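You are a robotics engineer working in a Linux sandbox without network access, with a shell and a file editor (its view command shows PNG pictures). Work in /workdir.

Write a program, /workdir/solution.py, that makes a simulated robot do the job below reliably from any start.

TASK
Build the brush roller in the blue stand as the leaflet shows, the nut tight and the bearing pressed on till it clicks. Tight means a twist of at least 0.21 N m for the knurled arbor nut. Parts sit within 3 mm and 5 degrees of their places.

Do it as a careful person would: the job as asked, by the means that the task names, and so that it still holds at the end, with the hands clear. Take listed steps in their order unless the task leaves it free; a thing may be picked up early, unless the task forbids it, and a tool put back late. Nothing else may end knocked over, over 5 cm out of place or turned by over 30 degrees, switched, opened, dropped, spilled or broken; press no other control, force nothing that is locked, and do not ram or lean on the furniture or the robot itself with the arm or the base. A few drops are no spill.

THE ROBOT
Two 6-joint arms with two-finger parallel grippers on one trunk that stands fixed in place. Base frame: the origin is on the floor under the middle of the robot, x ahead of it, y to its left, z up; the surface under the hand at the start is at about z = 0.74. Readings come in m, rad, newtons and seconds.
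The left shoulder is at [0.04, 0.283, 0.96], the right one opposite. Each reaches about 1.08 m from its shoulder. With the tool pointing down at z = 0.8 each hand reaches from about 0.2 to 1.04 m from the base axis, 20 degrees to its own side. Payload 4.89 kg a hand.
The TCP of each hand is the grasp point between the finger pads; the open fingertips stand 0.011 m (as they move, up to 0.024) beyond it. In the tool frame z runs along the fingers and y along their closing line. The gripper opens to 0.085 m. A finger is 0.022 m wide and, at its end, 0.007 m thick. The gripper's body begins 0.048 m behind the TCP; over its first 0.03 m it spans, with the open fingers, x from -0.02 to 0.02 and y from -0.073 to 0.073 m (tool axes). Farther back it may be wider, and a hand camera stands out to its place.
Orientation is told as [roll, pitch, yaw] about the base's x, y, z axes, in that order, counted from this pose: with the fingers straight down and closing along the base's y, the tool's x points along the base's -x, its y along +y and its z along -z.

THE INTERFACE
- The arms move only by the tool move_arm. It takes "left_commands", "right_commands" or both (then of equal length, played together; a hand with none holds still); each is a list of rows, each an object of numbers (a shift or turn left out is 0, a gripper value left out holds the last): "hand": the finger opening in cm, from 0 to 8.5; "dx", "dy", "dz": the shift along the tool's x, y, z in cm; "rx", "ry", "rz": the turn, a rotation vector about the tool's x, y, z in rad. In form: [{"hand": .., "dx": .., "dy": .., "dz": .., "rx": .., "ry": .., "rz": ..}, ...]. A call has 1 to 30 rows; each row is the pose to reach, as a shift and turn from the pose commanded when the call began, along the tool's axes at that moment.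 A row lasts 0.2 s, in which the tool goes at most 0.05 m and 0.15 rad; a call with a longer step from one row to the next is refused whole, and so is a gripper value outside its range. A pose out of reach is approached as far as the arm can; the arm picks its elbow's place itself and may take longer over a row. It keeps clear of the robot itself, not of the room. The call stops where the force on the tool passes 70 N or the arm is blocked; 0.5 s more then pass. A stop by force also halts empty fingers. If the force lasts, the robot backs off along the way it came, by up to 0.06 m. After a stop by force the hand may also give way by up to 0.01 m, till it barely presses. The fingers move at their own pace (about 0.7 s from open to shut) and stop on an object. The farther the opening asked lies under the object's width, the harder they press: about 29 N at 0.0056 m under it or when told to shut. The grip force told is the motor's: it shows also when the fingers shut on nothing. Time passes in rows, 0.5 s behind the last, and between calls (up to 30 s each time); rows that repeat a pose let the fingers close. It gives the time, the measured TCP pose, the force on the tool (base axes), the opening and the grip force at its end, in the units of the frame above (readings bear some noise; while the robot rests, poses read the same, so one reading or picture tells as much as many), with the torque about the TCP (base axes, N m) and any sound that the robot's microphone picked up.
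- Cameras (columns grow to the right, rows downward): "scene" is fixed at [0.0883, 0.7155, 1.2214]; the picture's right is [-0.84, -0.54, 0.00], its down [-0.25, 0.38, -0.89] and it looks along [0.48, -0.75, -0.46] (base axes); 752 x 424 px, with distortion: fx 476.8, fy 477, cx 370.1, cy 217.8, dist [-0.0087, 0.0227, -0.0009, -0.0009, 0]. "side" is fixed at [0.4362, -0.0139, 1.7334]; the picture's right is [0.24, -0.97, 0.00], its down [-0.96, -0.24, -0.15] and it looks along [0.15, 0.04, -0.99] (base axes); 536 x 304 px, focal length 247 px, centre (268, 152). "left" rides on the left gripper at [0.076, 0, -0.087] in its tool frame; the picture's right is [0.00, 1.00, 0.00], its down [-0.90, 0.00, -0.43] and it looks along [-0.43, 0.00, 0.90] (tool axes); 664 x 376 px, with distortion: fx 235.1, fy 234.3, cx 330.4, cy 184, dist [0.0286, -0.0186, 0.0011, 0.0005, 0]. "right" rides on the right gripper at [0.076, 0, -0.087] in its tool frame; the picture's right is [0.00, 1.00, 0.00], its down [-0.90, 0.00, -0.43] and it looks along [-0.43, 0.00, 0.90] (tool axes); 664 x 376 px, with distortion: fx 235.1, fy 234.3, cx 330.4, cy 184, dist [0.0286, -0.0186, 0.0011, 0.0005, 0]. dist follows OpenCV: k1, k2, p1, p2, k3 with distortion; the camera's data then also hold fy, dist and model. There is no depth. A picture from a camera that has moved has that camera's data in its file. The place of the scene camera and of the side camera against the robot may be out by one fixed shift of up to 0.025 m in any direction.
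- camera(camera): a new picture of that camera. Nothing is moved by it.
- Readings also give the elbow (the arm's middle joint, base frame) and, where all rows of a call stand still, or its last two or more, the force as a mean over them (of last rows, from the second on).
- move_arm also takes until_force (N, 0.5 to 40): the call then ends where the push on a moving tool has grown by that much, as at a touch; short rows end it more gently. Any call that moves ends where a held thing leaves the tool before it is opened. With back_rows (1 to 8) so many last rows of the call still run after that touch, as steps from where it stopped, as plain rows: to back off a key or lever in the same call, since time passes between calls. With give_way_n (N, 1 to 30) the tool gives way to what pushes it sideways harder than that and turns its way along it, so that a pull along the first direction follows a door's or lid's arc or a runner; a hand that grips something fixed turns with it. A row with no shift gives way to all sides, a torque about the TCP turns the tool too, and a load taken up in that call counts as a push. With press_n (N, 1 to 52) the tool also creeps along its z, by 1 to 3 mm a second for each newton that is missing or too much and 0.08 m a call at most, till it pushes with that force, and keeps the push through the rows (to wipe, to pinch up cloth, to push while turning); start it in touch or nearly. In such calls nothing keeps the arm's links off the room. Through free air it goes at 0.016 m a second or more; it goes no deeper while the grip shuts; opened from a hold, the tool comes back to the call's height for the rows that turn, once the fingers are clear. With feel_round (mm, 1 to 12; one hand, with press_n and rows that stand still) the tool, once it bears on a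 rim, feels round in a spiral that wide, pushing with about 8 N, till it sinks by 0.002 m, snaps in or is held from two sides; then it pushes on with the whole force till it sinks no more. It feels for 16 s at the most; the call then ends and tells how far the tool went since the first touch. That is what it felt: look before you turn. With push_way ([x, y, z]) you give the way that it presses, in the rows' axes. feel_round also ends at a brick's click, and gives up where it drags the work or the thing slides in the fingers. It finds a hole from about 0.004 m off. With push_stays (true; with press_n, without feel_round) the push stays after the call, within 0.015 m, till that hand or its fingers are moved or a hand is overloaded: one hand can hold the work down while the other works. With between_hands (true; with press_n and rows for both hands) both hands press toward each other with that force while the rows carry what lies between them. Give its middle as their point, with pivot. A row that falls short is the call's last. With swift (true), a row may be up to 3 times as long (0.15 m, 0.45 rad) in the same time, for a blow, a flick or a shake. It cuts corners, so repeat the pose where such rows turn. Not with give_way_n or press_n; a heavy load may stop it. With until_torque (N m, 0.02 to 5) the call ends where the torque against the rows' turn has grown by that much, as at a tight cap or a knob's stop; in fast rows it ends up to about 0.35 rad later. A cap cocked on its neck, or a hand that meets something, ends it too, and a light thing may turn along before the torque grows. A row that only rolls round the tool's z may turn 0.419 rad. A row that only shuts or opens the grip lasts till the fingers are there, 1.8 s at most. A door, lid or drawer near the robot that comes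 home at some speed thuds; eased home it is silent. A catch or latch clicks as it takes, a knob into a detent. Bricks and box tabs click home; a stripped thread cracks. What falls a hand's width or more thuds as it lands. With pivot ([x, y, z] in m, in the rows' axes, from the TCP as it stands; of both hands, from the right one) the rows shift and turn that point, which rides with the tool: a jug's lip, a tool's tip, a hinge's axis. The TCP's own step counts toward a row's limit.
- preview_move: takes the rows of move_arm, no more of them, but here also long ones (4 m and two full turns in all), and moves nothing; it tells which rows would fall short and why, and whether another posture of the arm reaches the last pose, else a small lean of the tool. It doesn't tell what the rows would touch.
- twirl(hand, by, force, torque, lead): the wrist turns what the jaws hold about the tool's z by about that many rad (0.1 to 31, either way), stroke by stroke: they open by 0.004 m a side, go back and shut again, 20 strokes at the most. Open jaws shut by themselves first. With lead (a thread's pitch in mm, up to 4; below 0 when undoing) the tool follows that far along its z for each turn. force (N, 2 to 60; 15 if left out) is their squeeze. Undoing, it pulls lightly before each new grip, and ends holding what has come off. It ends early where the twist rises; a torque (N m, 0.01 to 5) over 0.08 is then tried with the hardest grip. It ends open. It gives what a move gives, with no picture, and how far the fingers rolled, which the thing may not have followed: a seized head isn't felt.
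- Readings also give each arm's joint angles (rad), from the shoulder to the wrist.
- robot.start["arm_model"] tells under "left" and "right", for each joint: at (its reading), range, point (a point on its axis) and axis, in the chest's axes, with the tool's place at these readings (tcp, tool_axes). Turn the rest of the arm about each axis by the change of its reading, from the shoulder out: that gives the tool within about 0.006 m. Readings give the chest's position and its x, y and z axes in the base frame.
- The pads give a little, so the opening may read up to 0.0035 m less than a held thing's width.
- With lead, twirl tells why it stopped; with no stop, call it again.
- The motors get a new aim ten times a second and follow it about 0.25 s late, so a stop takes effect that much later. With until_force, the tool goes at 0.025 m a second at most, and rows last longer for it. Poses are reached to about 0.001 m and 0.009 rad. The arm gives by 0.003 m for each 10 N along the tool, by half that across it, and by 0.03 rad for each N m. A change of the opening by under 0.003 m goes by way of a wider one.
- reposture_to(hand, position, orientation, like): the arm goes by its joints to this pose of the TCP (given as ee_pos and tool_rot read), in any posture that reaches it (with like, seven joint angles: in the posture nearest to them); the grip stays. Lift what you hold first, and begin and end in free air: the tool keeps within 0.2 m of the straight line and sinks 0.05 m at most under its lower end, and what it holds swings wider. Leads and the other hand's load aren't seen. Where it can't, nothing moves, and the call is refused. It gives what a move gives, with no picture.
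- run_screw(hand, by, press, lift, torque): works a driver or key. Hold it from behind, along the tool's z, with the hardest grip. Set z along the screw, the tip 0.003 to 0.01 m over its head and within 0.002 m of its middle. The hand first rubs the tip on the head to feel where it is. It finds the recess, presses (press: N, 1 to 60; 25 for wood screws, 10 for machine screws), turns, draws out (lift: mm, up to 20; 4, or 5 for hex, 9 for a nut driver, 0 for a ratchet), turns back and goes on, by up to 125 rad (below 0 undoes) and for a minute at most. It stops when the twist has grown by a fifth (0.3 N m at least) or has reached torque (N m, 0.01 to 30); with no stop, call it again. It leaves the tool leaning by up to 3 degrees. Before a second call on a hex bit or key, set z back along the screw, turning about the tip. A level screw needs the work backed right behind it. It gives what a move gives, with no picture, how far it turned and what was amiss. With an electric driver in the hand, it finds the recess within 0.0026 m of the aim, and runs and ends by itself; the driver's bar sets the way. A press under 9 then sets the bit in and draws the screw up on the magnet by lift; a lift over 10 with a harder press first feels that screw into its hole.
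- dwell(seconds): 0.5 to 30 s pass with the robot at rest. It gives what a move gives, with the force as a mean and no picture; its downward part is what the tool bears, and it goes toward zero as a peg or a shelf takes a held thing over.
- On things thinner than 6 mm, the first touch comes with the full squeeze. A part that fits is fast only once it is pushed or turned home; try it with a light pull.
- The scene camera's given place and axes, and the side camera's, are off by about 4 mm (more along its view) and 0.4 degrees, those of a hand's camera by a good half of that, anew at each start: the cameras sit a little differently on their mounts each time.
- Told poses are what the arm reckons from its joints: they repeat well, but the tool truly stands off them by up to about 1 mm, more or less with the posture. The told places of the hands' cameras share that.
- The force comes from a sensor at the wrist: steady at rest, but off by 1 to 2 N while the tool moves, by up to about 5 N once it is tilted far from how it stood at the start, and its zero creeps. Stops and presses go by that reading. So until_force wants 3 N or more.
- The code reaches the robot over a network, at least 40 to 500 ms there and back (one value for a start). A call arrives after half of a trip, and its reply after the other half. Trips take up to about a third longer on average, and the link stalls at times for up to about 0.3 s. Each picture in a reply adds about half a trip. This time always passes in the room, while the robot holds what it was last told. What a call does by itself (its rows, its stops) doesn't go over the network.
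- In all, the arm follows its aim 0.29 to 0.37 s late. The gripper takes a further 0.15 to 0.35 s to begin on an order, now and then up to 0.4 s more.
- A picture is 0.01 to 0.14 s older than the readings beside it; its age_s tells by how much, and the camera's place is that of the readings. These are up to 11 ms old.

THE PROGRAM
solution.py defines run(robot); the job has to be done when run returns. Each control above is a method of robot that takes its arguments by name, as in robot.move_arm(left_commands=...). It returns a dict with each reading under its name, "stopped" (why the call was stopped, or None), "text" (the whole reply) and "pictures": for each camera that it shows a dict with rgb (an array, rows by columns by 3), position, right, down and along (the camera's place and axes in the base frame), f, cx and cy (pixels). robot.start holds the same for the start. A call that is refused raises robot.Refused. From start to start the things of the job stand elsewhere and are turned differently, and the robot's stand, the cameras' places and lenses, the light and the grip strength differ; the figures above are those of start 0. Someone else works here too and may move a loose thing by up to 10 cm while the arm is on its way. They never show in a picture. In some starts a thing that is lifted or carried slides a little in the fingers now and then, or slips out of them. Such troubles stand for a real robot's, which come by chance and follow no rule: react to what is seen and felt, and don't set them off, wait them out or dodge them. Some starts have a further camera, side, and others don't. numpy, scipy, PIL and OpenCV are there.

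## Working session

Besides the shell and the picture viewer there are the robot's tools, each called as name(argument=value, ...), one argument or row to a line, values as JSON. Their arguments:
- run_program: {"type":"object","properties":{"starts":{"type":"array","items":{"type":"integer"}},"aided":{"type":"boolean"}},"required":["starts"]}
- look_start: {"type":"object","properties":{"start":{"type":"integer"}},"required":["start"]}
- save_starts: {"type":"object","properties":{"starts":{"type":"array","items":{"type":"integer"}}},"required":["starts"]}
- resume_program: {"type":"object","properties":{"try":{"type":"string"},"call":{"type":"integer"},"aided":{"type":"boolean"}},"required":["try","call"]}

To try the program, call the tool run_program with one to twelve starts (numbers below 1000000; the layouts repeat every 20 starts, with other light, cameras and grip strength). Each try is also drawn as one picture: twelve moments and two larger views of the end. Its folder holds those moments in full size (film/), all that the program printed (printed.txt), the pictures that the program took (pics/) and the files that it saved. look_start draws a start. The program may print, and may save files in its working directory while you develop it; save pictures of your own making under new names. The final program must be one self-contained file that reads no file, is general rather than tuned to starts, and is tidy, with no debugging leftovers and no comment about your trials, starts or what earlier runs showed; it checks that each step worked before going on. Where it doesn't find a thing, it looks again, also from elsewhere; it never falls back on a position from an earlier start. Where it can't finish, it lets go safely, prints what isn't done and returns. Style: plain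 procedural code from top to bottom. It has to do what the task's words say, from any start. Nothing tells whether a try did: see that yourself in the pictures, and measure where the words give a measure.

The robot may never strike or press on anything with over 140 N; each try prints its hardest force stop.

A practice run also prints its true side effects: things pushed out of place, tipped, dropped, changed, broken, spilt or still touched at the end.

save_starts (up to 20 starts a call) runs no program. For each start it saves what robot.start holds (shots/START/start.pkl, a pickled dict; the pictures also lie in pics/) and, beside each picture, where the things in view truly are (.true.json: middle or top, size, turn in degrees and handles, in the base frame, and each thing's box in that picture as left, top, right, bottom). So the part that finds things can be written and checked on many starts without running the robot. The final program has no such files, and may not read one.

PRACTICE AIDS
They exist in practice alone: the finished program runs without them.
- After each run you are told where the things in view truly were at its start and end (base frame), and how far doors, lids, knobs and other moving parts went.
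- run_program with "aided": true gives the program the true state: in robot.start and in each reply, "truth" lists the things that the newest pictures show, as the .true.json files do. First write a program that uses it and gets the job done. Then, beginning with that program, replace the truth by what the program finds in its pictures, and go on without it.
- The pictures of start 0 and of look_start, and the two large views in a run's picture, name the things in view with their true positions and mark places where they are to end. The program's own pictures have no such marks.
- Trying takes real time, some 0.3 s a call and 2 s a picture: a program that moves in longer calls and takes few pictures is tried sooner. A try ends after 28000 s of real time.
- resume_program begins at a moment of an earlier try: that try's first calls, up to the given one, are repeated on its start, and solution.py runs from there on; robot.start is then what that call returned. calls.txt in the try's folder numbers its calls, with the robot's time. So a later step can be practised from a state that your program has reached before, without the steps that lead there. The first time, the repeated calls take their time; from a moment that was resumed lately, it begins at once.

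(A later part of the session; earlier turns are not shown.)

View /workdir/runs/032_start73/film.png

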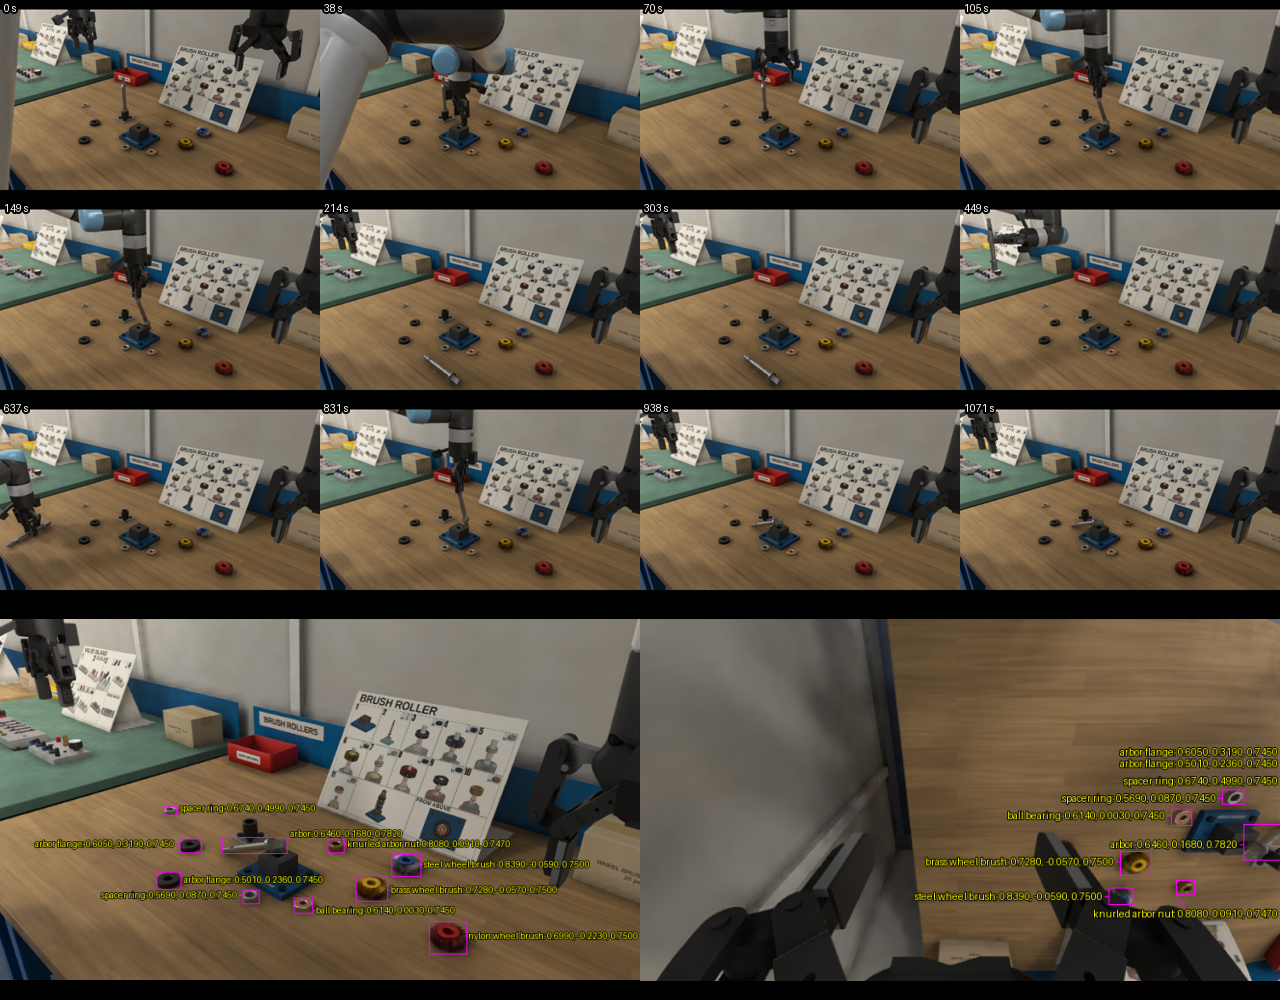

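```bash
cd /workdir && sed -n '70,162p' runs/032_start73/log.txt | cut -c1-200; echo ......; sed -n '468,600p' runs/032_start73/log.txt | grep -v "move_ l.*press_n" | cut -c1-200
```

```text
  62.0    grip_arbor (left [720.  258.3 748. ])
  62.0      confirm_arbor ([720.  258.3 748. ])
  69.9        #39 move_ l [650.3 100.1 985. ] [   0.    -0.1 -148.8] F [ 0.1  0.4 -0.6] Tz 0.0 w 85.3 0.1  
  72.2        #40 move_ l [650.1 100.  984.9] [ 0.1 -0.1  0.1] F [ 0.5 -0.4 -0.3] Tz 0.02 w 85.3 0.0  
  74.0        #41 move_ l [719.  258.5 985.5] [ 0.1 -0.1 -0.1] F [ 0.4 -0.3  0.4] Tz 0.02 w 85.3 0.1  
  74.0        #42 PIC left
  74.0        fit ((.) arbor) -> ([720.  259.3 748. ] R[0. 0. 0.] 3.548)
  74.0      confirm_arbor -> [720.  259.3 748. ]
  76.1      #43 move_ l [719.9 257.8 985.5] [ 0.1 -0.1 -0.1] F [ 0.3 -0.1  0.4] Tz 0.0 w 45.3 0.1  
  77.3      #44 move_ l [719.8 259.5 965.4] [ 0.1 -0.1 -0.1] F [ 0.2  0.5 -0.2] Tz 0.03 w 45.3 0.1  
  81.5      #45 move_ l [720.  259.2 895.6] [ 0.1 -0.1 -0.1] F [ 0.2 -0.3  0.7] Tz 0.0 w 45.3 0.2 {'until_force': 6} 
  81.5      #46 PIC left
  81.5      fit ((.) arbor) -> ([718.2 259.6 749.8] R[0. 0. 0.] 4.241)
  83.2      #47 move_ l [717.9 259.7 896.3] [ 0.1 -0.1 -0.1] F [ 0.1 -0.1 -0.6] Tz 0.0 w 45.3 0.1  
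  85.0      #48 move_ l [717.9 259.7 896.4] [ 0.1 -0.1 -0.1] F [-0.3 -0.2  0.2] Tz 0.02 w 15.5 24.8  
  87.3      #49 move_ l [718.2 259.4 966.2] [ 0.1 -0.1 -0.1] F [ 0.3 -0.7 -2.7] Tz 0.01 w 15.5 24.3  
  87.3    grip_arbor -> True
  87.3    seat_arbor (left)
  88.7      #50 move_ l [718.2 259.2 962.2] [ 0.1 -0.1 -0.1] F [ 0.6  0.  -2.1] Tz 0.02 w 15.5 24.9  
  92.8      #51 move_ l [710.5  99.6 961.5] [-0.2  0.2  0.4] F [ 1.1  0.4 -1.9] Tz 0.04 w 13.9 25.0  
  92.8      #52 PIC left
  92.8           TRUTH arbor [0.711, 0.104, 0.869] yaw -78.0 tilt 4 [0.777, 0.961]
  92.8      fit ((.) stand) -> ([649.4  99.4 740. ] R[0.  0.  0.3] 4.06)
  92.8      fit ((.) arbor) -> ([712.5 100.3 822.4] R[-0.3  0.3  0.5] 2.982)
  92.8      fit ((.) arbor) -> ([720.6 100.4 823.3] R[-0.3 -2.7  0.5] 3.145)
  92.8      sink_arbor (left ([ -2.4   1.1 139.1] R[179.9  -0.1 179.9]) [649.4  99.4 740. ])
  95.2        #53 move_ l [646.7  97.5 939.3] [ 0.1 -0.1 -0.1] F [-1.1 -0.3 10.5] Tz -0.01 w 13.9 24.6  
  96.8        #54 move_ l [646.8  97.9 937.4] [ 0.1  0.1 -0.1] F [ 0.6  0.  -0.4] Tz 0.02 w 14.3 24.4 {'until_force': 4} stopped in row 4 (left hand): the force on the tool changed by as much as was a
  98.4        #55 move_ l [646.7  97.9 937.4] [ 0.1  0.1 -0.1] F [0.1 0.2 3.1] Tz 0.02 w 14.3 24.9 {'press_n': 6} 
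 100.1        #56 move_ l [647.   98.4 937.4] [ 0.4 -0.6 -3.9] F [-0.8  0.6  4.8] Tz 0.03 w 14.3 24.6 {'press_n': 6} 
 101.8        #57 move_ l [646.5  98.  937. ] [ 0.2  0.  -7.3] F [-0.7  1.2  3.5] Tz 0.03 w 14.3 24.3 {'press_n': 6} 
 103.4        #58 move_ l [646.4  98.2 936.8] [  0.1  -0.2 -11.4] F [-1.   0.2  5.2] Tz 0.03 w 14.3 25.7 {'press_n': 6} 
 105.0        #59 move_ l [646.5  99.1 936.9] [  0.    0.  -15.1] F [0.  1.7 3.6] Tz 0.02 w 14.3 24.5 {'press_n': 6} 
 106.7        #60 move_ l [646.6  98.7 936.7] [  0.1  -0.3 -18.9] F [0.1 1.  2.8] Tz 0.03 w 14.3 25.2 {'press_n': 6} 
 108.3        #61 move_ l [646.6  99.2 936.6] [  0.2  -0.2 -22.2] F [0.  1.3 3.6] Tz 0.04 w 14.3 25.3 {'press_n': 6} 
 110.0        #62 move_ l [646.5  99.3 936.6] [  0.2  -0.1 -26. ] F [1.3 0.6 2.8] Tz 0.06 w 14.3 24.3 {'press_n': 6} 
 111.7        #63 move_ l [646.6  99.6 936.6] [  0.1  -0.1 -30. ] F [-0.5  1.   5.3] Tz 0.06 w 14.3 24.3 {'press_n': 6} 
 113.3        #64 move_ l [646.2  99.2 936.4] [  0.1  -0.1 -33.8] F [0.3 1.  5.3] Tz 0.07 w 14.3 24.7 {'press_n': 6} 
 115.0        #65 move_ l [646.1 100.2 936.1] [ -0.1  -0.2 -37.2] F [1.  1.2 3. ] Tz 0.06 w 14.3 24.7 {'press_n': 6} 
 116.6        #66 move_ l [646.3 100.4 935.9] [  0.3  -0.3 -41. ] F [1.7 1.8 2.6] Tz 0.09 w 14.3 24.9 {'press_n': 6} 
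 118.3        #67 move_ l [646.9 100.5 935.3] [  0.3   0.1 -44.9] F [0.1 1.  4.5] Tz 0.06 w 14.3 25.3 {'press_n': 6} 
 120.0        #68 move_ l [645.7  99.7 935.2] [ -0.1  -0.2 -48.7] F [0.1 1.4 3.2] Tz 0.04 w 14.3 25.0 {'press_n': 6} 
 121.6        #69 move_ l [646.7 101.  934.9] [ -0.1  -0.2 -52.2] F [-0.4  1.1  5.2] Tz 0.04 w 14.3 25.2 {'press_n': 6} 
 123.2        #70 move_ l [647.6 100.5 935. ] [  0.1   0.2 -56. ] F [0.3 1.1 3.1] Tz 0.06 w 14.3 24.7 {'press_n': 6} 
 124.8        #71 move_ l [646.3 100.9 934.6] [  0.1  -0.3 -59.4] F [0.5 1.2 4.7] Tz 0.02 w 14.3 24.5 {'press_n': 6} 
 126.5        #72 move_ l [647.2 101.6 934.6] [  0.2  -0.1 -63.4] F [1.3 0.4 2.8] Tz 0.08 w 14.3 24.5 {'press_n': 6} 
 128.1        #73 move_ l [646.6 101.  929.7] [ -0.3  -0.3 -67.4] F [ 0.5 -0.3 -2. ] Tz 0.01 w 13.9 24.8 {'press_n': 6} 
 129.7        #74 move_ l [647.5 101.7 923.7] [  0.4  -0.1 -70.7] F [-1.2  0.7  3.7] Tz 0.0 w 13.9 25.1 {'press_n': 6} 
 133.5        #75 move_ l [647.8 102.1 923.4] [  0.4  -0.1 -70.6] F [-0.9  0.9  5.5] Tz 0.02 w 13.9 25.1 {'press_n': 8} 
 133.5      sink_arbor -> False
 136.6      #76 move_ l [647.3 101.4 949.6] [ 0.3  0.2 -0.4] F [ 0.6 -0.4 -2.6] Tz 0.01 w 13.9 24.8  
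 139.0      #77 move_ l [709.6 100.2 954.9] [-0.1  0.   0. ] F [-0.2 -0.5 -1.4] Tz 0.03 w 13.9 24.9  
 139.0      #78 PIC left
 139.0           TRUTH arbor [0.729, 0.1, 0.868] yaw -79.0 tilt 17 [0.776, 0.96]
 139.0      fit ((.) stand) -> ([649.5  99.5 740. ] R[0.  0.  0.3] 4.083)
 139.0      fit ((.) arbor) -> ([717.  101.9 812.5] R[-0.2  0.1  0.1] 3.156)
 139.0      fit ((.) arbor) -> ([714.9 101.9 812.1] R[-0.2  1.1  0.1] 3.219)
 139.0      sink_arbor (left ([ -7.4   2.  142.4] R[179.9  -0.1 179.9]) [649.5  99.5 740. ])
 141.4        #79 move_ l [642.2  96.9 937.9] [-0.1 -0.2  0. ] F [ 0.7 -0.4 -1.4] Tz 0.01 w 13.9 24.0  
 142.9        #80 move_ l [642.6  96.8 936.6] [-0.1 -0.1  0. ] F [ 0.9 -0.6 -2.3] Tz 0.01 w 13.9 24.4 {'until_force': 4} stopped in row 4 (left hand): the force on the tool changed by as much as was a
 144.5        #81 move_ l [641.7  97.1 936.3] [-0.2 -0.3  0. ] F [-0.5 -0.8  3.8] Tz 0.01 w 13.9 24.7 {'press_n': 6} 
 146.1        #82 move_ l [641.2  97.6 936. ] [ 0.5 -0.4 -3.7] F [ 0.  -0.3  4. ] Tz 0.0 w 13.9 25.1 {'press_n': 6} 
 147.7        #83 move_ l [641.4  98.7 936.1] [ 0.2  0.4 -7.5] F [-1.   0.1  4.4] Tz 0.05 w 13.9 24.7 {'press_n': 6} 
 149.4        #84 move_ l [641.6  98.6 935.9] [  0.1  -0.1 -11.5] F [-0.1  0.7  2.9] Tz 0.05 w 13.9 24.8 {'press_n': 6} 
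 151.1        #85 move_ l [641.8  99.2 935.8] [  0.3  -0.2 -15. ] F [-0.8  0.2  5. ] Tz 0.03 w 13.9 24.7 {'press_n': 6} 
 152.7        #86 move_ l [641.5 100.1 935.5] [  0.1   0.  -18.5] F [-0.2  0.3  2.9] Tz 0.03 w 13.9 25.2 {'press_n': 6} 
 154.3        #87 move_ l [641.6  99.9 935.3] [  0.4  -0.2 -22.5] F [-0.3  0.7  3.4] Tz 0.04 w 14.3 24.9 {'press_n': 6} 
 155.9        #88 move_ l [641.2 100.9 935. ] [ -0.2  -0.3 -26.5] F [-1.1  0.8  5.3] Tz 0.06 w 14.3 24.8 {'press_n': 6} 
 157.6        #89 move_ l [641.6 101.8 934.8] [  0.1  -0.3 -29.9] F [-0.2  0.3  3.5] Tz 0.04 w 14.3 25.2 {'press_n': 6} 
 159.2        #90 move_ l [642.4 101.6 934.6] [  0.2   0.  -33.5] F [-0.6  0.2  3.2] Tz 0.03 w 14.3 24.5 {'press_n': 6} 
 160.8        #91 move_ l [642.8 102.  934.5] [ -0.1   0.  -37.2] F [-0.6  1.1  5.2] Tz 0.05 w 14.3 24.9 {'press_n': 6} 
 162.5        #92 move_ l [641.2 102.8 934. ] [  0.5  -0.1 -41.1] F [0.  1.5 4.5] Tz 0.11 w 14.3 24.8 {'press_n': 6} 
 164.1        #93 move_ l [642.9 103.7 933.8] [ -0.2  -0.2 -44.7] F [0.4 0.2 3. ] Tz 0.07 w 14.3 25.1 {'press_n': 6} 
 165.8        #94 move_ l [642.9 103.8 933.7] [  0.2  -0.3 -48.7] F [0.4 1.5 4.9] Tz 0.06 w 14.3 24.3 {'press_n': 6} 
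 167.4        #95 move_ l [642.7 103.3 933.5] [ -0.2  -0.2 -52.3] F [0.7 0.8 2.8] Tz 0.07 w 14.3 24.3 {'press_n': 6} 
 169.1        #96 move_ l [642.7 105.  933. ] [  0.1   0.  -55.9] F [0.2 0.4 4.1] Tz 0.05 w 14.3 24.4 {'press_n': 6} 
 170.7        #97 move_ l [644.3 105.4 932.8] [  0.4   0.  -59.9] F [0.2 0.5 3.6] Tz 0.06 w 14.3 25.0 {'press_n': 6} 
 172.3        #98 move_ l [643.6 104.4 927.5] [ -0.2  -0.1 -63.3] F [-0.2 -0.3 -2.1] Tz 0.03 w 13.9 24.5 {'press_n': 6} 
 173.9        #99 move_ l [644.9 106.  921.1] [  0.2   0.  -67.4] F [-0.3 -0.2  1.6] Tz 0.01 w 13.9 24.2 {'press_n': 6} 
 177.8        #100 move_ l [644.7 106.  911.2] [  0.1   0.  -67.4] F [-0.2 -0.5 -1.6] Tz 0.02 w 13.9 24.8 {'press_n': 8} 
 177.8      sink_arbor -> True
 179.6      #101 move_ l [644.7 105.9 911. ] [  0.1   0.  -67.4] F [ 0.3 -0.1  0.1] Tz 0.03 w 49.6 0.1  
 181.0      #102 move_ l [644.  106.4 984.6] [  0.2   0.  -67.4] F [ 0.4 -0.5 -0.1] Tz 0.01 w 49.6 0.1  
 182.5      #103 move_ l [644.5 106.3 985.3] [ 0.  -0.2  0.2] F [0.1 0.3 0.2] Tz 0.02 w 49.6 0.1  
 183.7      #104 move_ l [649.9  99.7 984.7] [-0.2 -0.1  0.1] F [-0.5 -0.2 -0.2] Tz 0.04 w 49.6 0.1  
 183.7      #105 PIC left
 183.7           TRUTH arbor [0.484, 0.009, 0.751] yaw -1.0 tilt 93 [0.727, 0.776]
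 183.7           TRUTH spacer ring [0.569, 0.087, 0.745] yaw -178.0 tilt 0 [0.74, 0.751]
 183.7           TRUTH ball bearing [0.614, 0.003, 0.745] yaw -101.0 tilt 0 [0.74, 0.75]
 183.7      fit ((.) arbor) -> ([652.3  99.6 758. ] R[0. 0. 0.] 1.486)
 183.7      fit ((.) arbor) -> ([647.6  99.7 790. ] R[0. 0. 0.] 1.732)
 183.7    seat_arbor -> False
 183.7    set_down (left)
......
 707.4    find_arbor -> ([465.6 449.6 742.2] None)
 707.4    grip_arbor (left [465.6 449.6 742.2])
 707.4      confirm_arbor ([465.6 449.6 742.2])
 723.5        #290 move_ l [465.2 450.1 984.9] [0.1 0.  0. ] F [0.2 0.4 0.7] Tz 0.02 w 85.3 0.1  
 723.5        #291 PIC left
 723.5        fit ((.) arbor) -> ([465.6 449.2 742.2] R[0. 0. 0.] 3.424)
 723.5      confirm_arbor -> [465.6 449.2 742.2]
 725.6      #292 move_ l [466.1 449.5 985.1] [0.1 0.  0. ] F [-0.2 -0.3  0.1] Tz 0.01 w 45.3 0.1  
 726.9      #293 move_ l [465.3 449.3 958.6] [0.1 0.  0. ] F [-0.2 -0.1  0.3] Tz 0.03 w 45.3 0.0  
 730.7      #294 move_ l [465.7 449.1 889.8] [0.1 0.  0. ] F [-0.7  0.2  1. ] Tz 0.04 w 45.3 0.0 {'until_force': 6} 
 730.7      #295 PIC left
 730.7      fit ((.) arbor) -> ([466.7 449.9 740.2] R[0. 0. 0.] 3.861)
 732.5      #296 move_ l [466.6 450.  887.8] [0.1 0.  0. ] F [ 0.1 -0.6  0.8] Tz 0.04 w 45.3 0.1  
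 734.7      #297 move_ l [466.6 449.9 887.7] [0.1 0.  0. ] F [ 0.1 -0.9  0.7] Tz 0.03 w 15.5 24.7  
 736.9      #298 move_ l [466.  449.9 957.6] [0.1 0.  0. ] F [ 0.2  0.3 -2.9] Tz 0.0 w 15.5 24.5  
 736.9    grip_arbor -> True
 736.9    seat_arbor (left)
 738.4      #299 move_ l [466.1 450.  962.1] [0.1 0.  0. ] F [ 0.1 -0.1 -3.2] Tz 0.01 w 15.5 24.9  
 742.9      #300 move_ l [587.4 274.1 962.4] [0.1 0.  0. ] F [-0.5 -0.3 -1.7] Tz 0.02 w 15.5 25.0  
 747.7      #301 move_ l [709.4  99.3 962.4] [0.1 0.  0. ] F [ 0.7  0.1 -1.8] Tz 0.01 w 15.5 24.4  
 747.7      #302 PIC left
 747.7           TRUTH arbor [0.709, 0.099, 0.906] yaw -13.0 tilt 0 [0.815, 0.997]
 747.7      fit ((.) stand) -> ([649.4  99.5 740. ] R[0.  0.  0.3] 3.992)
 747.7      fit ((.) arbor) -> ([708.4  98.8 815.9] R[0. 0. 0.] 4.589)
 747.7      fit ((.) arbor) -> ([707.8  98.8 815.3] R[-0.   0.5 -0. ] 4.688)
 747.7      sink_arbor (left ([  1.   -0.7 146.5] R[179.9   0.  180. ]) [649.4  99.5 740. ])
 750.1        #303 move_ l [650.1  99.8 942.2] [0.1 0.  0. ] F [ 1.2 -0.4 -2.3] Tz 0.04 w 15.5 25.4  
 752.1        #304 move_ l [650.   99.6 935.8] [0.1 0.  0. ] F [ 0.2  0.2 -2. ] Tz 0.02 w 15.5 25.0 {'until_force': 4} stopped in row 6 (left hand): the force on the tool changed by as much as was ask
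 792.0      sink_arbor -> False
 795.2      #328 move_ l [650.2  97.9 958.5] [0.1 0.1 0. ] F [-0.7 -0.2 -3. ] Tz 0.03 w 15.2 24.7  
 797.5      #329 move_ l [709.5  99.7 958.8] [-0.2 -0.1 -0.1] F [ 0.  -0.7 -3.1] Tz 0.05 w 15.2 24.3  
 797.5      #330 PIC left
 797.5           TRUTH arbor [0.709, 0.1, 0.884] yaw -79.0 tilt 1 [0.793, 0.975]
 797.5      fit ((.) stand) -> ([649.3  99.4 740. ] R[0.  0.  0.3] 4.112)
 797.5      fit ((.) arbor) -> ([706.1  99.3 803.6] R[-0.3 -0.1 -0.1] 3.225)
 797.5      fit ((.) arbor) -> ([708.9  99.2 799.3] R[-0.3 -2.1 -0.1] 3.957)
 797.5      sink_arbor (left ([ -1.1   0.  159.5] R[179.9   2.8 180. ]) [649.3  99.4 740. ])
 799.8        #331 move_ l [655.4  99.4 954.6] [0.1 2.7 0. ] F [-0.4 -0.5  3.7] Tz 0.03 w 15.2 25.4  
 801.3        #332 move_ l [655.   99.2 954.6] [0.1 2.8 0. ] F [ 0.4 -0.6 -1.7] Tz 0.01 w 15.2 24.6 {'until_force': 4} stopped in row 3 (left hand): the force on the tool changed by as much as was ask
 846.4      sink_arbor -> True
 848.7      #359 move_ l [648.7  94.  923.4] [ -0.1   2.9 -89.4] F [0.4 0.4 0.2] Tz 0.03 w 49.9 0.1  
 850.0      #360 move_ l [648.7  94.4 981.4] [  0.    2.9 -89.4] F [-0.1  0.3 -0.8] Tz -0.01 w 49.9 0.1  
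 851.7      #361 move_ l [648.2  94.4 981.6] [ 2.8 -0.1  0.4] F [ 0.   0.1 -0.5] Tz 0.02 w 49.9 0.1  
 853.0      #362 move_ l [650.1  99.1 983.7] [-0.2 -0.2  0.3] F [-0.1  0.   0. ] Tz 0.01 w 49.9 0.1  
 853.0      #363 PIC left
 853.0           TRUTH arbor [0.646, 0.168, 0.782] yaw 179.0 tilt 114 [0.73, 0.834]
 853.0      fit ((.) arbor) -> ([652.3 101.3 758. ] R[0. 0. 0.] 1.675)
 853.0      fit ((.) arbor) -> ([651.4 100.1 790. ] R[0. 0. 0.] 1.887)
 853.0    seat_arbor -> False
 853.0    set_down (left)
 855.1      #364 move_ l [650.1  99.2 983.8] [-0.1 -0.2 -0.2] F [-0.2  0.1  0.3] Tz 0.02 w 63.9 0.0  
 856.9      #365 move_ l [650.1  99.2 983.8] [-0.1 -0.2 -0.2] F [-0.2  0.1  0. ] Tz 0.03 w 84.9 0.0  
 856.9    find_arbor (left)
 858.5      #366 move_ l [ 650.1   99.6 1079.2] [-0.1 -0.3 -0.2] F [-0.4  0.2 -0.4] Tz 0.01 w 84.9 0.1  
 858.5      survey (((0.6401 -0.0005871 1.08 0) (0.7401 -0.0005871 1.08 0) (0.7401 0.1994 1.08 0) (0.6401 0.1994 1.08 0)))
 860.3        #367 move_ l [ 640.5    0.  1079.4] [-0.3  0.1  0. ] F [ 0.7 -0.7 -0.2] Tz 0.04 w 84.9 0.1  
 860.3        #368 PIC left
 862.4        #369 move_ l [ 740.2    0.3 1078.8] [-0.3  0.2  0. ] F [ 0.  -0.5  0.1] Tz 0.02 w 84.9 0.0  
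 862.4        #370 PIC left
 865.1        #371 move_ l [ 739.8  199.6 1080.4] [ 0.2  0.1 -0.1] F [-0.2 -0.5  0.1] Tz 0.02 w 84.9 0.2  
 865.1        #372 PIC left
 867.3        #373 move_ l [ 640.   199.3 1080.2] [0.2 0.1 0. ] F [1.  0.  0.7] Tz 0.04 w 84.9 0.1  
 867.3        #374 PIC left
 867.3      survey -> (. . . .)
 867.3      find_standing_arbor ((. . . .) [ 650.1   99.4 1079.8]) -> None
 867.3      find_lying_arbor ((. . . .) <arr>) -> None
 867.3      survey (((0.6701 -0.05059 1.08 0) (0.7701 -0.05059 1.08 0) (0.7701 0.2494 1.08 0) (0.6701 0.2494 1.08 0)))
 880.9        #375 move_ l [ 449.1  449.  1060.5] [0.1 0.  0. ] F [-0.2 -0.9  0. ] Tz 0.03 w 84.9 0.1  
 884.3        #376 move_ r [ 669.8  -50.3 1080.4] [0.1 0.  0. ] F [ 0.9 -0.4  0.2] Tz -0.01 w 85.3 0.1  
 884.3        #377 PIC right
 886.4        #378 move_ r [ 769.8  -50.3 1080. ] [0.1 0.1 0. ] F [ 1.2  0.3 -0.1] Tz -0.02 w 85.3 0.1  
 886.4        #379 PIC right
 890.3        #380 move_ r [ 449.5 -449.8 1060.1] [ 0.2 -0.1  0. ] F [1.  0.3 0.1] Tz -0.02 w 85.3 0.1  
 893.1        #381 move_ l [ 770.4  249.1 1079.6] [ 0.2  0.2 -0.1] F [-0.3 -0.2 -0.2] Tz 0.04 w 84.9 0.0  
 893.1        #382 PIC left
 895.1        #383 move_ l [ 669.7  249.8 1079.7] [0.2 0.  0. ] F [0.7 0.1 1. ] Tz 0.03 w 84.9 0.1  
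 895.1        #384 PIC left
 895.1      survey -> (. . . .)
 895.1      find_standing_arbor ((. . . .) [ 650.1   99.4 1079.8]) -> None
 895.1      find_lying_arbor ((. . . .) <arr>) -> ([656. 740. 751.] 0)
 895.1      take_in () -> (flange[604.3 320.3 750.7]0.1 nut[807.7  93.  754. ]0.2 spacer[568.7  88.3 750.7]0.2 bearing[614.    3.3 750. ]0.3 brass brush[729.  -55.7 761. ]0.5 nylon brush[ 700.3 -222.7
 895.1      take_in () -> (nut[807.3  91.7 754. ]0.2 nylon brush[ 699.3 -223.   761. ]0.3 steel brush[838.3 -58.3 761. ]0.3 brass brush[728.  -56.3 761. ]1.2)
 895.1      take_in () -> (nut[808.   91.7 754. ]0.2 spacer[671.7 497.7 750.7]0.4 steel brush[839.7 -59.7 761. ]0.6 brass brush[728.7 -58.  761. ]0.9 nylon brush[ 700.7 -224.3  761. ]1.2)
 895.1      take_in () -> (spacer[672.  498.7 750.7]0.2 nut[808.  92. 754.]0.3 spacer[569.   86.7 750.7]0.3 bearing[614.3   1.3 750. ]0.4 flange[604.3 318.  750.7]0.5 brass brush[730.  -57.3 761. ]0.8
```

```bash
cd /workdir && for f in runs/0{2,3}*/log.txt; do awk -v f=$f '/seat_arbor \(/{s=1} s&&/TRUTH arbor \[/{print f, $0} /sink_arbor ->/{if ($NF=="False") print f,"   SINK False"} /seat_arbor ->/{s=0; if ($NF=="False") print f,"   SEAT False"}' $f; done | grep -v "tilt [01] " | sed 's/  */ /g' | cut -c1-150
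```

```text
runs/020_start60/log.txt SEAT False
runs/020_start61/log.txt SEAT False
runs/020_start62/log.txt SEAT False
runs/020_start63/log.txt SEAT False
runs/020_start64/log.txt SEAT False
runs/020_start65/log.txt SEAT False
runs/020_start66/log.txt SEAT False
runs/020_start67/log.txt SEAT False
runs/020_start68/log.txt SEAT False
runs/020_start69/log.txt SEAT False
runs/020_start70/log.txt SEAT False
runs/020_start71/log.txt SEAT False
runs/021_start60/log.txt SEAT False
runs/021_start61/log.txt SEAT False
runs/021_start62/log.txt SEAT False
runs/021_start63/log.txt SEAT False
runs/021_start64/log.txt SEAT False
runs/021_start65/log.txt SEAT False
runs/021_start66/log.txt SEAT False
runs/021_start67/log.txt SEAT False
runs/021_start68/log.txt SEAT False
runs/021_start69/log.txt SEAT False
runs/021_start70/log.txt SEAT False
runs/021_start70/log.txt SINK False
runs/021_start71/log.txt SEAT False
runs/022_start63/log.txt SINK False
runs/027_start79/log.txt SEAT False
runs/028_start118/log.txt SINK False
runs/028_start119/log.txt SEAT False
runs/031_start72/log.txt SEAT False
runs/031_start72/log.txt SINK False
runs/032_start73/log.txt 92.8 TRUTH arbor [0.711, 0.104, 0.869] yaw -78.0 tilt 4 [0.777, 0.961]
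runs/032_start73/log.txt SINK False
runs/032_start73/log.txt 139.0 TRUTH arbor [0.729, 0.1, 0.868] yaw -79.0 tilt 17 [0.776, 0.96]
runs/032_start73/log.txt 183.7 TRUTH arbor [0.484, 0.009, 0.751] yaw -1.0 tilt 93 [0.727, 0.776]
runs/032_start73/log.txt SEAT False
runs/032_start73/log.txt SINK False
runs/032_start73/log.txt 853.0 TRUTH arbor [0.646, 0.168, 0.782] yaw 179.0 tilt 114 [0.73, 0.834]
runs/032_start73/log.txt SEAT False
```

```bash
cd /workdir && awk '$1>=750 && $1<=849' runs/032_start73/log.txt | cut -c1-150; echo; sed -n '/seat_arbor (/,/seat_arbor ->/p' runs/031_start72/log.txt | cut -c1-150 | head -90
```

```text
 750.1        #303 move_ l [650.1  99.8 942.2] [0.1 0.  0. ] F [ 1.2 -0.4 -2.3] Tz 0.04 w 15.5 25.4  
 752.1        #304 move_ l [650.   99.6 935.8] [0.1 0.  0. ] F [ 0.2  0.2 -2. ] Tz 0.02 w 15.5 25.0 {'until_force': 4} stopped in row 6 (left hand): t
 753.7        #305 move_ l [651.   99.8 935.7] [0.1 0.  0.1] F [-0.4  0.1  3.4] Tz 0.05 w 15.5 24.6 {'press_n': 6} 
 755.3        #306 move_ l [650.4  99.9 936.2] [ 0.  -0.2 -3.8] F [ 0.7 -0.2  3.6] Tz 0.06 w 15.5 24.7 {'press_n': 6} 
 757.0        #307 move_ l [650.8  99.8 936.4] [ 0.   0.  -7.8] F [-0.1 -1.3  3.1] Tz 0.03 w 15.5 24.6 {'press_n': 6} 
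 758.6        #308 move_ l [650.4 100.1 936.6] [  0.    0.1 -11.1] F [ 0.1 -1.2  3.3] Tz 0.03 w 15.5 24.9 {'press_n': 6} 
 760.2        #309 move_ l [650.6 100.  936.7] [  0.    0.  -14.6] F [-0.8 -0.6  3.4] Tz 0.05 w 15.5 24.9 {'press_n': 6} 
 761.9        #310 move_ l [650.7  99.  936.5] [  0.3   0.2 -19. ] F [-1.  -0.2  3.1] Tz 0.04 w 15.5 24.9 {'press_n': 6} 
 763.5        #311 move_ l [650.   99.8 936.7] [  0.1  -0.2 -22. ] F [ 0.  -1.1  3.2] Tz 0.05 w 15.5 24.7 {'press_n': 6} 
 765.1        #312 move_ l [650.6  99.4 936.7] [  0.1   0.  -26.1] F [-0.8  0.1  4.3] Tz 0.03 w 15.5 24.5 {'press_n': 6} 
 766.8        #313 move_ l [650.4  99.6 936.8] [  0.   -0.2 -30.1] F [ 0.2 -0.6  3.9] Tz 0.03 w 15.5 24.8 {'press_n': 6} 
 768.5        #314 move_ l [650.8  98.7 936.6] [  0.2   0.4 -33.5] F [ 0.1 -1.2  2.8] Tz 0.02 w 15.5 24.3 {'press_n': 6} 
 770.2        #315 move_ l [650.2  99.5 936.7] [  0.1   0.  -37. ] F [ 0.1 -1.4  3.9] Tz 0.02 w 15.5 24.9 {'press_n': 6} 
 771.8        #316 move_ l [650.3  99.4 936.6] [  0.1   0.  -41. ] F [-0.7 -0.1  3.7] Tz 0.03 w 15.5 24.8 {'press_n': 6} 
 773.4        #317 move_ l [650.6  99.3 936.5] [  0.    0.  -44.8] F [-0.6 -0.2  3.8] Tz 0.01 w 15.5 24.7 {'press_n': 6} 
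 775.1        #318 move_ l [650.7  99.1 936.5] [  0.1   0.  -48.3] F [-0.6 -0.1  3.7] Tz 0.04 w 15.5 24.9 {'press_n': 6} 
 776.7        #319 move_ l [650.3  98.7 936.4] [  0.2   0.1 -52.2] F [-0.1  0.1  4.8] Tz 0.02 w 15.5 24.8 {'press_n': 6} 
 778.3        #320 move_ l [650.3  98.7 936.2] [  0.2   0.1 -55.8] F [-0.8  0.2  3.6] Tz 0.01 w 15.5 24.5 {'press_n': 6} 
 780.0        #321 move_ l [650.2  99.2 936. ] [  0.2  -0.1 -59.8] F [-0.7  0.2  4.4] Tz 0.0 w 15.5 24.5 {'press_n': 6} 
 781.6        #322 move_ l [650.4  98.8 935.7] [  0.2   0.  -63.2] F [0.  0.4 3.9] Tz 0.0 w 15.5 24.3 {'press_n': 6} 
 783.3        #323 move_ l [650.1  98.8 935.3] [  0.2   0.  -66.8] F [0.2 0.1 2.8] Tz 0.02 w 15.5 24.8 {'press_n': 6} 
 785.0        #324 move_ l [650.   98.7 934.9] [  0.2   0.  -70.9] F [-0.5 -1.1  3. ] Tz 0.0 w 15.5 24.4 {'press_n': 6} 
 786.6        #325 move_ l [649.8  98.7 934.5] [  0.1  -0.1 -74.5] F [-0.1  0.3  4.2] Tz -0.03 w 15.5 25.0 {'press_n': 6} 
 788.2        #326 move_ l [650.1  98.2 926.6] [ -0.1   0.2 -78.1] F [ 0.2 -0.6 -1.5] Tz 0.04 w 15.5 24.8 {'press_n': 6} 
 792.0        #327 move_ l [650.4  98.2 919.4] [ -0.1   0.2 -78.1] F [-0.6  0.3  6.3] Tz 0.01 w 15.5 24.9 {'press_n': 8} 
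 792.0      sink_arbor -> False
 795.2      #328 move_ l [650.2  97.9 958.5] [0.1 0.1 0. ] F [-0.7 -0.2 -3. ] Tz 0.03 w 15.2 24.7  
 797.5      #329 move_ l [709.5  99.7 958.8] [-0.2 -0.1 -0.1] F [ 0.  -0.7 -3.1] Tz 0.05 w 15.2 24.3  
 797.5      #330 PIC left
 797.5           TRUTH arbor [0.709, 0.1, 0.884] yaw -79.0 tilt 1 [0.793, 0.975]
 797.5      fit ((.) stand) -> ([649.3  99.4 740. ] R[0.  0.  0.3] 4.112)
 797.5      fit ((.) arbor) -> ([706.1  99.3 803.6] R[-0.3 -0.1 -0.1] 3.225)
 797.5      fit ((.) arbor) -> ([708.9  99.2 799.3] R[-0.3 -2.1 -0.1] 3.957)
 797.5      sink_arbor (left ([ -1.1   0.  159.5] R[179.9   2.8 180. ]) [649.3  99.4 740. ])
 799.8        #331 move_ l [655.4  99.4 954.6] [0.1 2.7 0. ] F [-0.4 -0.5  3.7] Tz 0.03 w 15.2 25.4  
 801.3        #332 move_ l [655.   99.2 954.6] [0.1 2.8 0. ] F [ 0.4 -0.6 -1.7] Tz 0.01 w 15.2 24.6 {'until_force': 4} stopped in row 3 (left hand): t
 802.9        #333 move_ l [656.8  99.1 954.6] [0.2 2.7 0. ] F [-0.9  0.   4.1] Tz 0.04 w 15.2 25.1 {'press_n': 6} 
 804.6        #334 move_ l [656.5  99.  954.5] [ 0.1  3.  -3.7] F [-0.6  0.3  3.7] Tz 0.06 w 15.2 25.0 {'press_n': 6} 
 806.2        #335 move_ l [656.   98.1 954.6] [ 0.3  3.  -7.4] F [-1.2  0.4  3.8] Tz 0.05 w 15.2 24.6 {'press_n': 6} 
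 807.9        #336 move_ l [655.5  98.5 954.4] [ -0.2   2.8 -11.3] F [-1.1  0.9  4.7] Tz 0.07 w 15.5 24.7 {'press_n': 6} 
 809.5        #337 move_ l [655.8  97.2 954.4] [  0.3   2.8 -14.9] F [-0.6  0.6  4.6] Tz 0.05 w 15.5 25.0 {'press_n': 6} 
 811.1        #338 move_ l [655.6  96.4 954.5] [  0.2   2.8 -18.6] F [0.2 1.7 5.1] Tz 0.04 w 15.5 24.9 {'press_n': 6} 
 812.8        #339 move_ l [655.5  96.8 954.5] [  0.2   2.9 -22.5] F [-0.6  1.2  4. ] Tz 0.06 w 15.5 25.0 {'press_n': 6} 
 814.4        #340 move_ l [655.6  96.3 954.4] [  0.1   2.8 -25.9] F [-0.2  1.2  4.4] Tz 0.07 w 15.5 24.9 {'press_n': 6} 
 816.1        #341 move_ l [654.9  96.1 954.3] [  0.1   2.9 -29.6] F [0.4 0.9 2.8] Tz 0.05 w 15.5 24.5 {'press_n': 6} 
 817.8        #342 move_ l [655.   94.9 954.2] [  0.    2.6 -33.9] F [0.5 0.1 2.9] Tz 0.04 w 15.5 24.5 {'press_n': 6} 
 819.4        #343 move_ l [654.6  94.8 954.2] [  0.1   2.6 -37. ] F [0.4 1.1 3.3] Tz 0.07 w 15.5 24.6 {'press_n': 6} 
 821.0        #344 move_ l [654.6  94.4 954.2] [  0.    3.2 -41.2] F [-0.2  1.5  4.6] Tz 0.06 w 15.5 25.2 {'press_n': 6} 
 822.8        #345 move_ l [653.6  94.7 954.1] [  0.2   2.6 -44.7] F [-0.1  1.1  3.7] Tz 0.05 w 15.5 24.1 {'press_n': 6} 
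 824.4        #346 move_ l [653.9  93.4 954.3] [  0.1   3.2 -48.2] F [0.5 1.3 3.5] Tz 0.07 w 15.5 25.0 {'press_n': 6} 
 826.1        #347 move_ l [653.   94.3 954. ] [  0.    2.6 -52.2] F [1.2 1.3 3.1] Tz 0.07 w 15.5 24.6 {'press_n': 6} 
 827.8        #348 move_ l [652.5  93.6 954.1] [  0.4   2.6 -56.1] F [-0.1  1.1  4.9] Tz 0.06 w 15.5 24.8 {'press_n': 6} 
 829.4        #349 move_ l [653.   93.3 954.2] [  0.2   3.1 -59.2] F [0.8 1.4 2.8] Tz 0.06 w 15.5 24.8 {'press_n': 6} 
 831.0        #350 move_ l [651.4  92.8 953.8] [  0.1   2.8 -63.7] F [-0.1  0.2  5.2] Tz 0.03 w 15.5 25.1 {'press_n': 6} 
 832.7        #351 move_ l [652.2  93.1 953.8] [ -0.1   2.7 -66.9] F [0.3 1.1 4.5] Tz 0.06 w 15.5 24.4 {'press_n': 6} 
 834.4        #352 move_ l [651.3  92.7 953.9] [  0.1   2.9 -70.8] F [0.9 0.4 4.8] Tz 0.06 w 15.5 25.5 {'press_n': 6} 
 836.0        #353 move_ l [650.3  92.7 953.7] [  0.    2.8 -74.1] F [1.1 0.8 2.8] Tz 0.06 w 15.5 24.7 {'press_n': 6} 
 837.6        #354 move_ l [650.5  93.  953.7] [  0.4   2.7 -78.5] F [0.4 0.9 2.9] Tz 0.05 w 15.5 24.5 {'press_n': 6} 
 839.2        #355 move_ l [649.8  92.4 953.7] [ -0.1   3.  -81.9] F [0.6 0.5 5.2] Tz 0.06 w 15.5 24.4 {'press_n': 6} 
 840.9        #356 move_ l [649.5  92.4 946.4] [ -0.1   3.  -85.9] F [ 0.2 -1.1 -1.6] Tz 0.03 w 15.2 24.4 {'press_n': 6} 
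 842.5        #357 move_ l [649.2  93.1 937.6] [ -0.1   2.8 -89.4] F [-0.4  0.  -1. ] Tz 0.03 w 15.2 24.8 {'press_n': 6} 
 846.4        #358 move_ l [648.9  93.9 923.4] [  0.1   2.9 -89.4] F [0.1 0.4 3.9] Tz 0.04 w 15.2 24.8 {'press_n': 8} 
 846.4      sink_arbor -> True
 848.7      #359 move_ l [648.7  94.  923.4] [ -0.1   2.9 -89.4] F [0.4 0.4 0.2] Tz 0.03 w 49.9 0.1  

  82.5    seat_arbor (left)
  84.0      #50 move_ l [716.7 110.6 962. ] [ 0.  -0.1  0.1] F [ 0.1  0.4 -2.1] Tz 0.0 w 14.0 20.5  
  88.0      #51 move_ l [709.2 -49.8 962.2] [ 0.  -0.1  0.1] F [ 0.2  0.3 -2.5] Tz -0.02 w 11.6 21.4  
  88.0    seat_arbor -> False
 153.1    seat_arbor (left)
 154.5      #85 move_ l [718.9 111.  962.3] [-0.1  0.   0. ] F [-0.1  0.2 -2.7] Tz -0.01 w 15.7 20.4  
 158.6      #86 move_ l [709.4 -50.1 961.4] [-0.1  0.   0. ] F [-0.3  0.8 -2.5] Tz -0.01 w 15.7 20.4  
 158.6      #87 PIC left
 158.6           TRUTH arbor [0.711, -0.05, 0.904] yaw -79.0 tilt 1 [0.813, 0.995]
 158.6      fit ((.) stand) -> ([648.9 -49.7 740. ] R[ 0.  0. -0.] 4.352)
 158.6      fit ((.) arbor) -> ([712.8 -49.3 812.2] R[0. 0. 0.] 3.962)
 158.6      fit ((.) arbor) -> ([709.4 -49.3 813.2] R[-0.   0.7  0. ] 4.202)
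 158.6      sink_arbor (left ([ -3.4   1.1 149.2] R[-179.9    0.  -180. ]) [648.9 -49.7 740. ])
 160.8        #88 move_ l [644.9 -49.7 943.9] [-0.1  0.   0. ] F [ 0.3  0.8 -3.5] Tz -0.01 w 15.7 20.6  
 162.7        #89 move_ l [645.3 -50.4 938.7] [-0.1  0.   0. ] F [-0.1  0.3 -2.6] Tz -0.01 w 15.7 20.8 {'until_force': 4} stopped in row 6 (left hand)
 164.3        #90 move_ l [645.5 -50.4 938.6] [-0.2 -0.2  0. ] F [ 0.5 -0.5  1.7] Tz 0.01 w 15.7 20.8 {'press_n': 6} 
 165.9        #91 move_ l [645.7 -50.1 938.6] [-0.3 -0.2 -3.9] F [ 0.9 -0.3  2.4] Tz -0.01 w 15.7 20.9 {'press_n': 6} 
 167.6        #92 move_ l [645.4 -50.2 938.6] [-0.1  0.2 -7.5] F [-0.1 -2.   2.6] Tz 0.02 w 15.7 21.3 {'press_n': 6} 
 169.2        #93 move_ l [645.4 -49.9 938.6] [ -0.1   0.2 -11.1] F [-0.5 -0.3  2.5] Tz 0.0 w 15.7 21.1 {'press_n': 6} 
 170.8        #94 move_ l [645.6 -49.7 938.5] [ -0.2   0.2 -14.7] F [-0.1 -0.5  2.8] Tz -0.01 w 15.7 21.0 {'press_n': 6} 
 172.5        #95 move_ l [645.6 -49.5 938.5] [  0.    0.  -18.7] F [ 0.6 -1.6  4.4] Tz -0.01 w 15.7 21.4 {'press_n': 6} 
 174.2        #96 move_ l [645.7 -48.6 938.7] [ -0.3  -0.1 -22.5] F [-0.1 -1.3  2.3] Tz 0.0 w 15.7 20.7 {'press_n': 6} 
 175.9        #97 move_ l [645.2 -49.2 938.7] [  0.    0.  -25.8] F [-0.7 -1.8  2.3] Tz -0.01 w 15.7 21.3 {'press_n': 6} 
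 177.5        #98 move_ l [645.3 -48.9 938.7] [  0.    0.1 -29.8] F [-0.3 -1.6  2.2] Tz -0.01 w 15.7 20.1 {'press_n': 6} 
 179.1        #99 move_ l [645.2 -48.5 938.5] [ -0.2  -0.1 -33.4] F [-0.6 -0.7  4.2] Tz -0.01 w 15.7 20.7 {'press_n': 6} 
 180.7        #100 move_ l [646.2 -47.9 938.7] [ -0.3   0.2 -37.5] F [-0.8 -1.7  4.1] Tz -0.01 w 15.7 21.1 {'press_n': 6} 
 182.4        #101 move_ l [645.7 -47.9 938.7] [  0.1  -0.1 -41.1] F [-1.2 -1.   3.3] Tz -0.02 w 15.7 20.8 {'press_n': 6} 
 184.0        #102 move_ l [646.3 -48.  938.7] [  0.1  -0.1 -44.7] F [-0.6 -1.2  4. ] Tz -0.01 w 15.7 20.6 {'press_n': 6} 
 185.6        #103 move_ l [646.4 -47.8 938.7] [ -0.2   0.1 -48.2] F [ 0.2 -0.6  2.9] Tz 0.0 w 15.7 20.9 {'press_n': 6} 
 187.2        #104 move_ l [645.8 -47.3 938.7] [ -0.2  -0.3 -52. ] F [ 0.4 -1.1  3. ] Tz -0.02 w 15.7 20.5 {'press_n': 6} 
 188.9        #105 move_ l [646.1 -47.6 938.7] [ -0.1   0.1 -56.3] F [-0.5 -0.9  4.4] Tz 0.0 w 15.7 20.8 {'press_n': 6} 
 190.5        #106 move_ l [646.5 -47.2 938.4] [ -0.3   0.1 -59.4] F [-0.6 -0.4  3.2] Tz -0.01 w 15.7 20.5 {'press_n': 6} 
 192.1        #107 move_ l [646.6 -47.4 938.4] [  0.1   0.1 -63.4] F [-1.6 -1.   4.6] Tz -0.01 w 15.7 20.6 {'press_n': 6} 
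 193.7        #108 move_ l [647.4 -46.3 938.3] [ -0.2  -0.2 -66.7] F [-1.3 -1.3  3.3] Tz 0.0 w 15.7 20.4 {'press_n': 6} 
 195.4        #109 move_ l [647.4 -46.4 938.3] [ -0.2   0.  -70.8] F [ 0.3 -1.   3. ] Tz 0.0 w 15.7 20.8 {'press_n': 6} 
 197.0        #110 move_ l [647.5 -46.4 938.3] [ -0.3   0.  -74.4] F [-0.5 -0.6  2.6] Tz 0.0 w 15.7 21.2 {'press_n': 6} 
 198.6        #111 move_ l [646.9 -46.7 938.3] [  0.1   0.  -78.5] F [-0.8 -1.1  3.1] Tz 0.0 w 15.7 21.0 {'press_n': 6} 
 200.3        #112 move_ l [647.8 -46.7 938.3] [ -0.1   0.2 -82. ] F [-0.1 -0.1  4.7] Tz -0.01 w 15.7 20.4 {'press_n': 6} 
 201.9        #113 move_ l [647.8 -46.5 938.3] [ -0.2   0.  -85.7] F [0.1 0.3 2.8] Tz -0.02 w 15.7 20.9 {'press_n': 6} 
 203.5        #114 move_ l [648.1 -46.4 938.3] [ -0.3  -0.1 -89. ] F [-0.6 -0.4  3.2] Tz 0.0 w 15.7 20.5 {'press_n': 6} 
 205.2        #115 move_ l [648.3 -46.  938.3] [  0.    0.4 -93.5] F [-0.9 -0.1  4.9] Tz -0.01 w 15.7 20.6 {'press_n': 6} 
 206.8        #116 move_ l [648.7 -45.9 938.6] [ -0.1   0.  -96.5] F [-1.   0.5  3.3] Tz -0.02 w 15.7 20.5 {'press_n': 6} 
 208.4        #117 move_ l [648.8 -46.4 938.6] [  -0.1   -0.1 -100.8] F [-0.1 -0.1  2.8] Tz -0.01 w 15.7 20.7 {'press_n': 6} 
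 208.4      sink_arbor -> False
 212.2      #118 move_ l [649.1 -46.  961.1] [ 0.  -0.1 -0.1] F [ 0.3  0.5 -2.8] Tz -0.01 w 15.7 20.8  
 214.7      #119 move_ l [709.6 -49.4 961.5] [ 0.  -0.1 -0.1] F [-0.2  0.1 -3.7] Tz -0.02 w 15.7 20.5  
 214.7      #120 PIC left
 214.7           TRUTH arbor [0.712, -0.05, 0.904] yaw -78.0 tilt 1 [0.813, 0.995]
 214.7      fit ((.) stand) -> ([649.2 -49.5 740. ] R[ 0.  0. -0.] 4.164)
 214.7      fit ((.) arbor) -> ([711.8 -48.  813.1] R[ 0.1 -0.1 -0.1] 4.027)
 214.7      fit ((.) arbor) -> ([712.1 -48.  813.1] R[ 0.1 -0.2 -0.1] 4.023)
 214.7      sink_arbor (left ([ -1.9   1.4 148.4] R[-179.9    0.  -180. ]) [649.2 -49.5 740. ])
 216.9        #121 move_ l [647.8 -50.3 941.9] [ 0.  -0.1 -0.1] F [ 0.3  1.1 -3.5] Tz 0.0 w 15.7 20.7  
 218.7        #122 move_ l [647.3 -50.5 936.6] [ 0.1 -0.2 -0.1] F [ 0.6  0.8 -2. ] Tz -0.02 w 15.7 20.7 {'until_force': 4} stopped in row 6 (left hand
 220.4        #123 move_ l [647.6 -50.2 936.5] [-0.4  0.   0.4] F [0.3 1.6 3.1] Tz -0.03 w 15.7 20.5 {'press_n': 6} 
 222.0        #124 move_ l [647.4 -50.4 936.1] [-0.2 -0.1 -3.8] F [-0.3  0.3  3. ] Tz -0.03 w 15.7 20.5 {'press_n': 6} 
 223.7        #125 move_ l [646.7 -50.6 935.7] [-0.1  0.1 -7.5] F [-0.9  0.6  2.4] Tz -0.03 w 15.7 20.9 {'press_n': 6} 
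 225.4        #126 move_ l [647.1 -50.5 928.6] [ -0.1   0.1 -11.2] F [-0.4  0.3 -2.7] Tz -0.02 w 15.7 21.1 {'press_n': 6} 
 229.2        #127 move_ l [647.7 -50.6 906.7] [  0.   -0.2 -11.2] F [0.9 1.7 4.5] Tz -0.02 w 15.7 21.4 {'press_n': 8} 
 229.2      sink_arbor -> True
 231.3      #128 move_ l [647.7 -50.6 906.7] [  0.1  -0.1 -11.2] F [-0.1  0.6 -0.1] Tz -0.02 w 50.5 0.0  
 232.7      #129 move_ l [647.8 -50.7 980.8] [ -0.2   0.3 -11.2] F [-0.1  0.3 -0.3] Tz -0.03 w 50.5 0.0  
 233.7      #130 move_ l [647.8 -50.7 981.1] [-0.1  0.3  0.1] F [-1.3  0.3 -0.8] Tz -0.02 w 50.5 0.1  
 234.9      #131 move_ l [649.3 -49.2 985.3] [ 0.  -0.2  0.1] F [-0.5  0.4 -0.6] Tz -0.03 w 50.5 0.1  
 234.9      #132 PIC left
 234.9           TRUTH arbor [0.65, -0.05, 0.849] yaw -90.0 tilt 0 [0.758, 0.94]
 234.9      fit ((.) arbor) -> ([649.4 -50.  758. ] R[0. 0. 0.] 4.074)
 234.9      fit ((.) arbor) -> ([647.6 -50.  790. ] R[0. 0. 0.] 2.267)
 234.9    seat_arbor -> True
```

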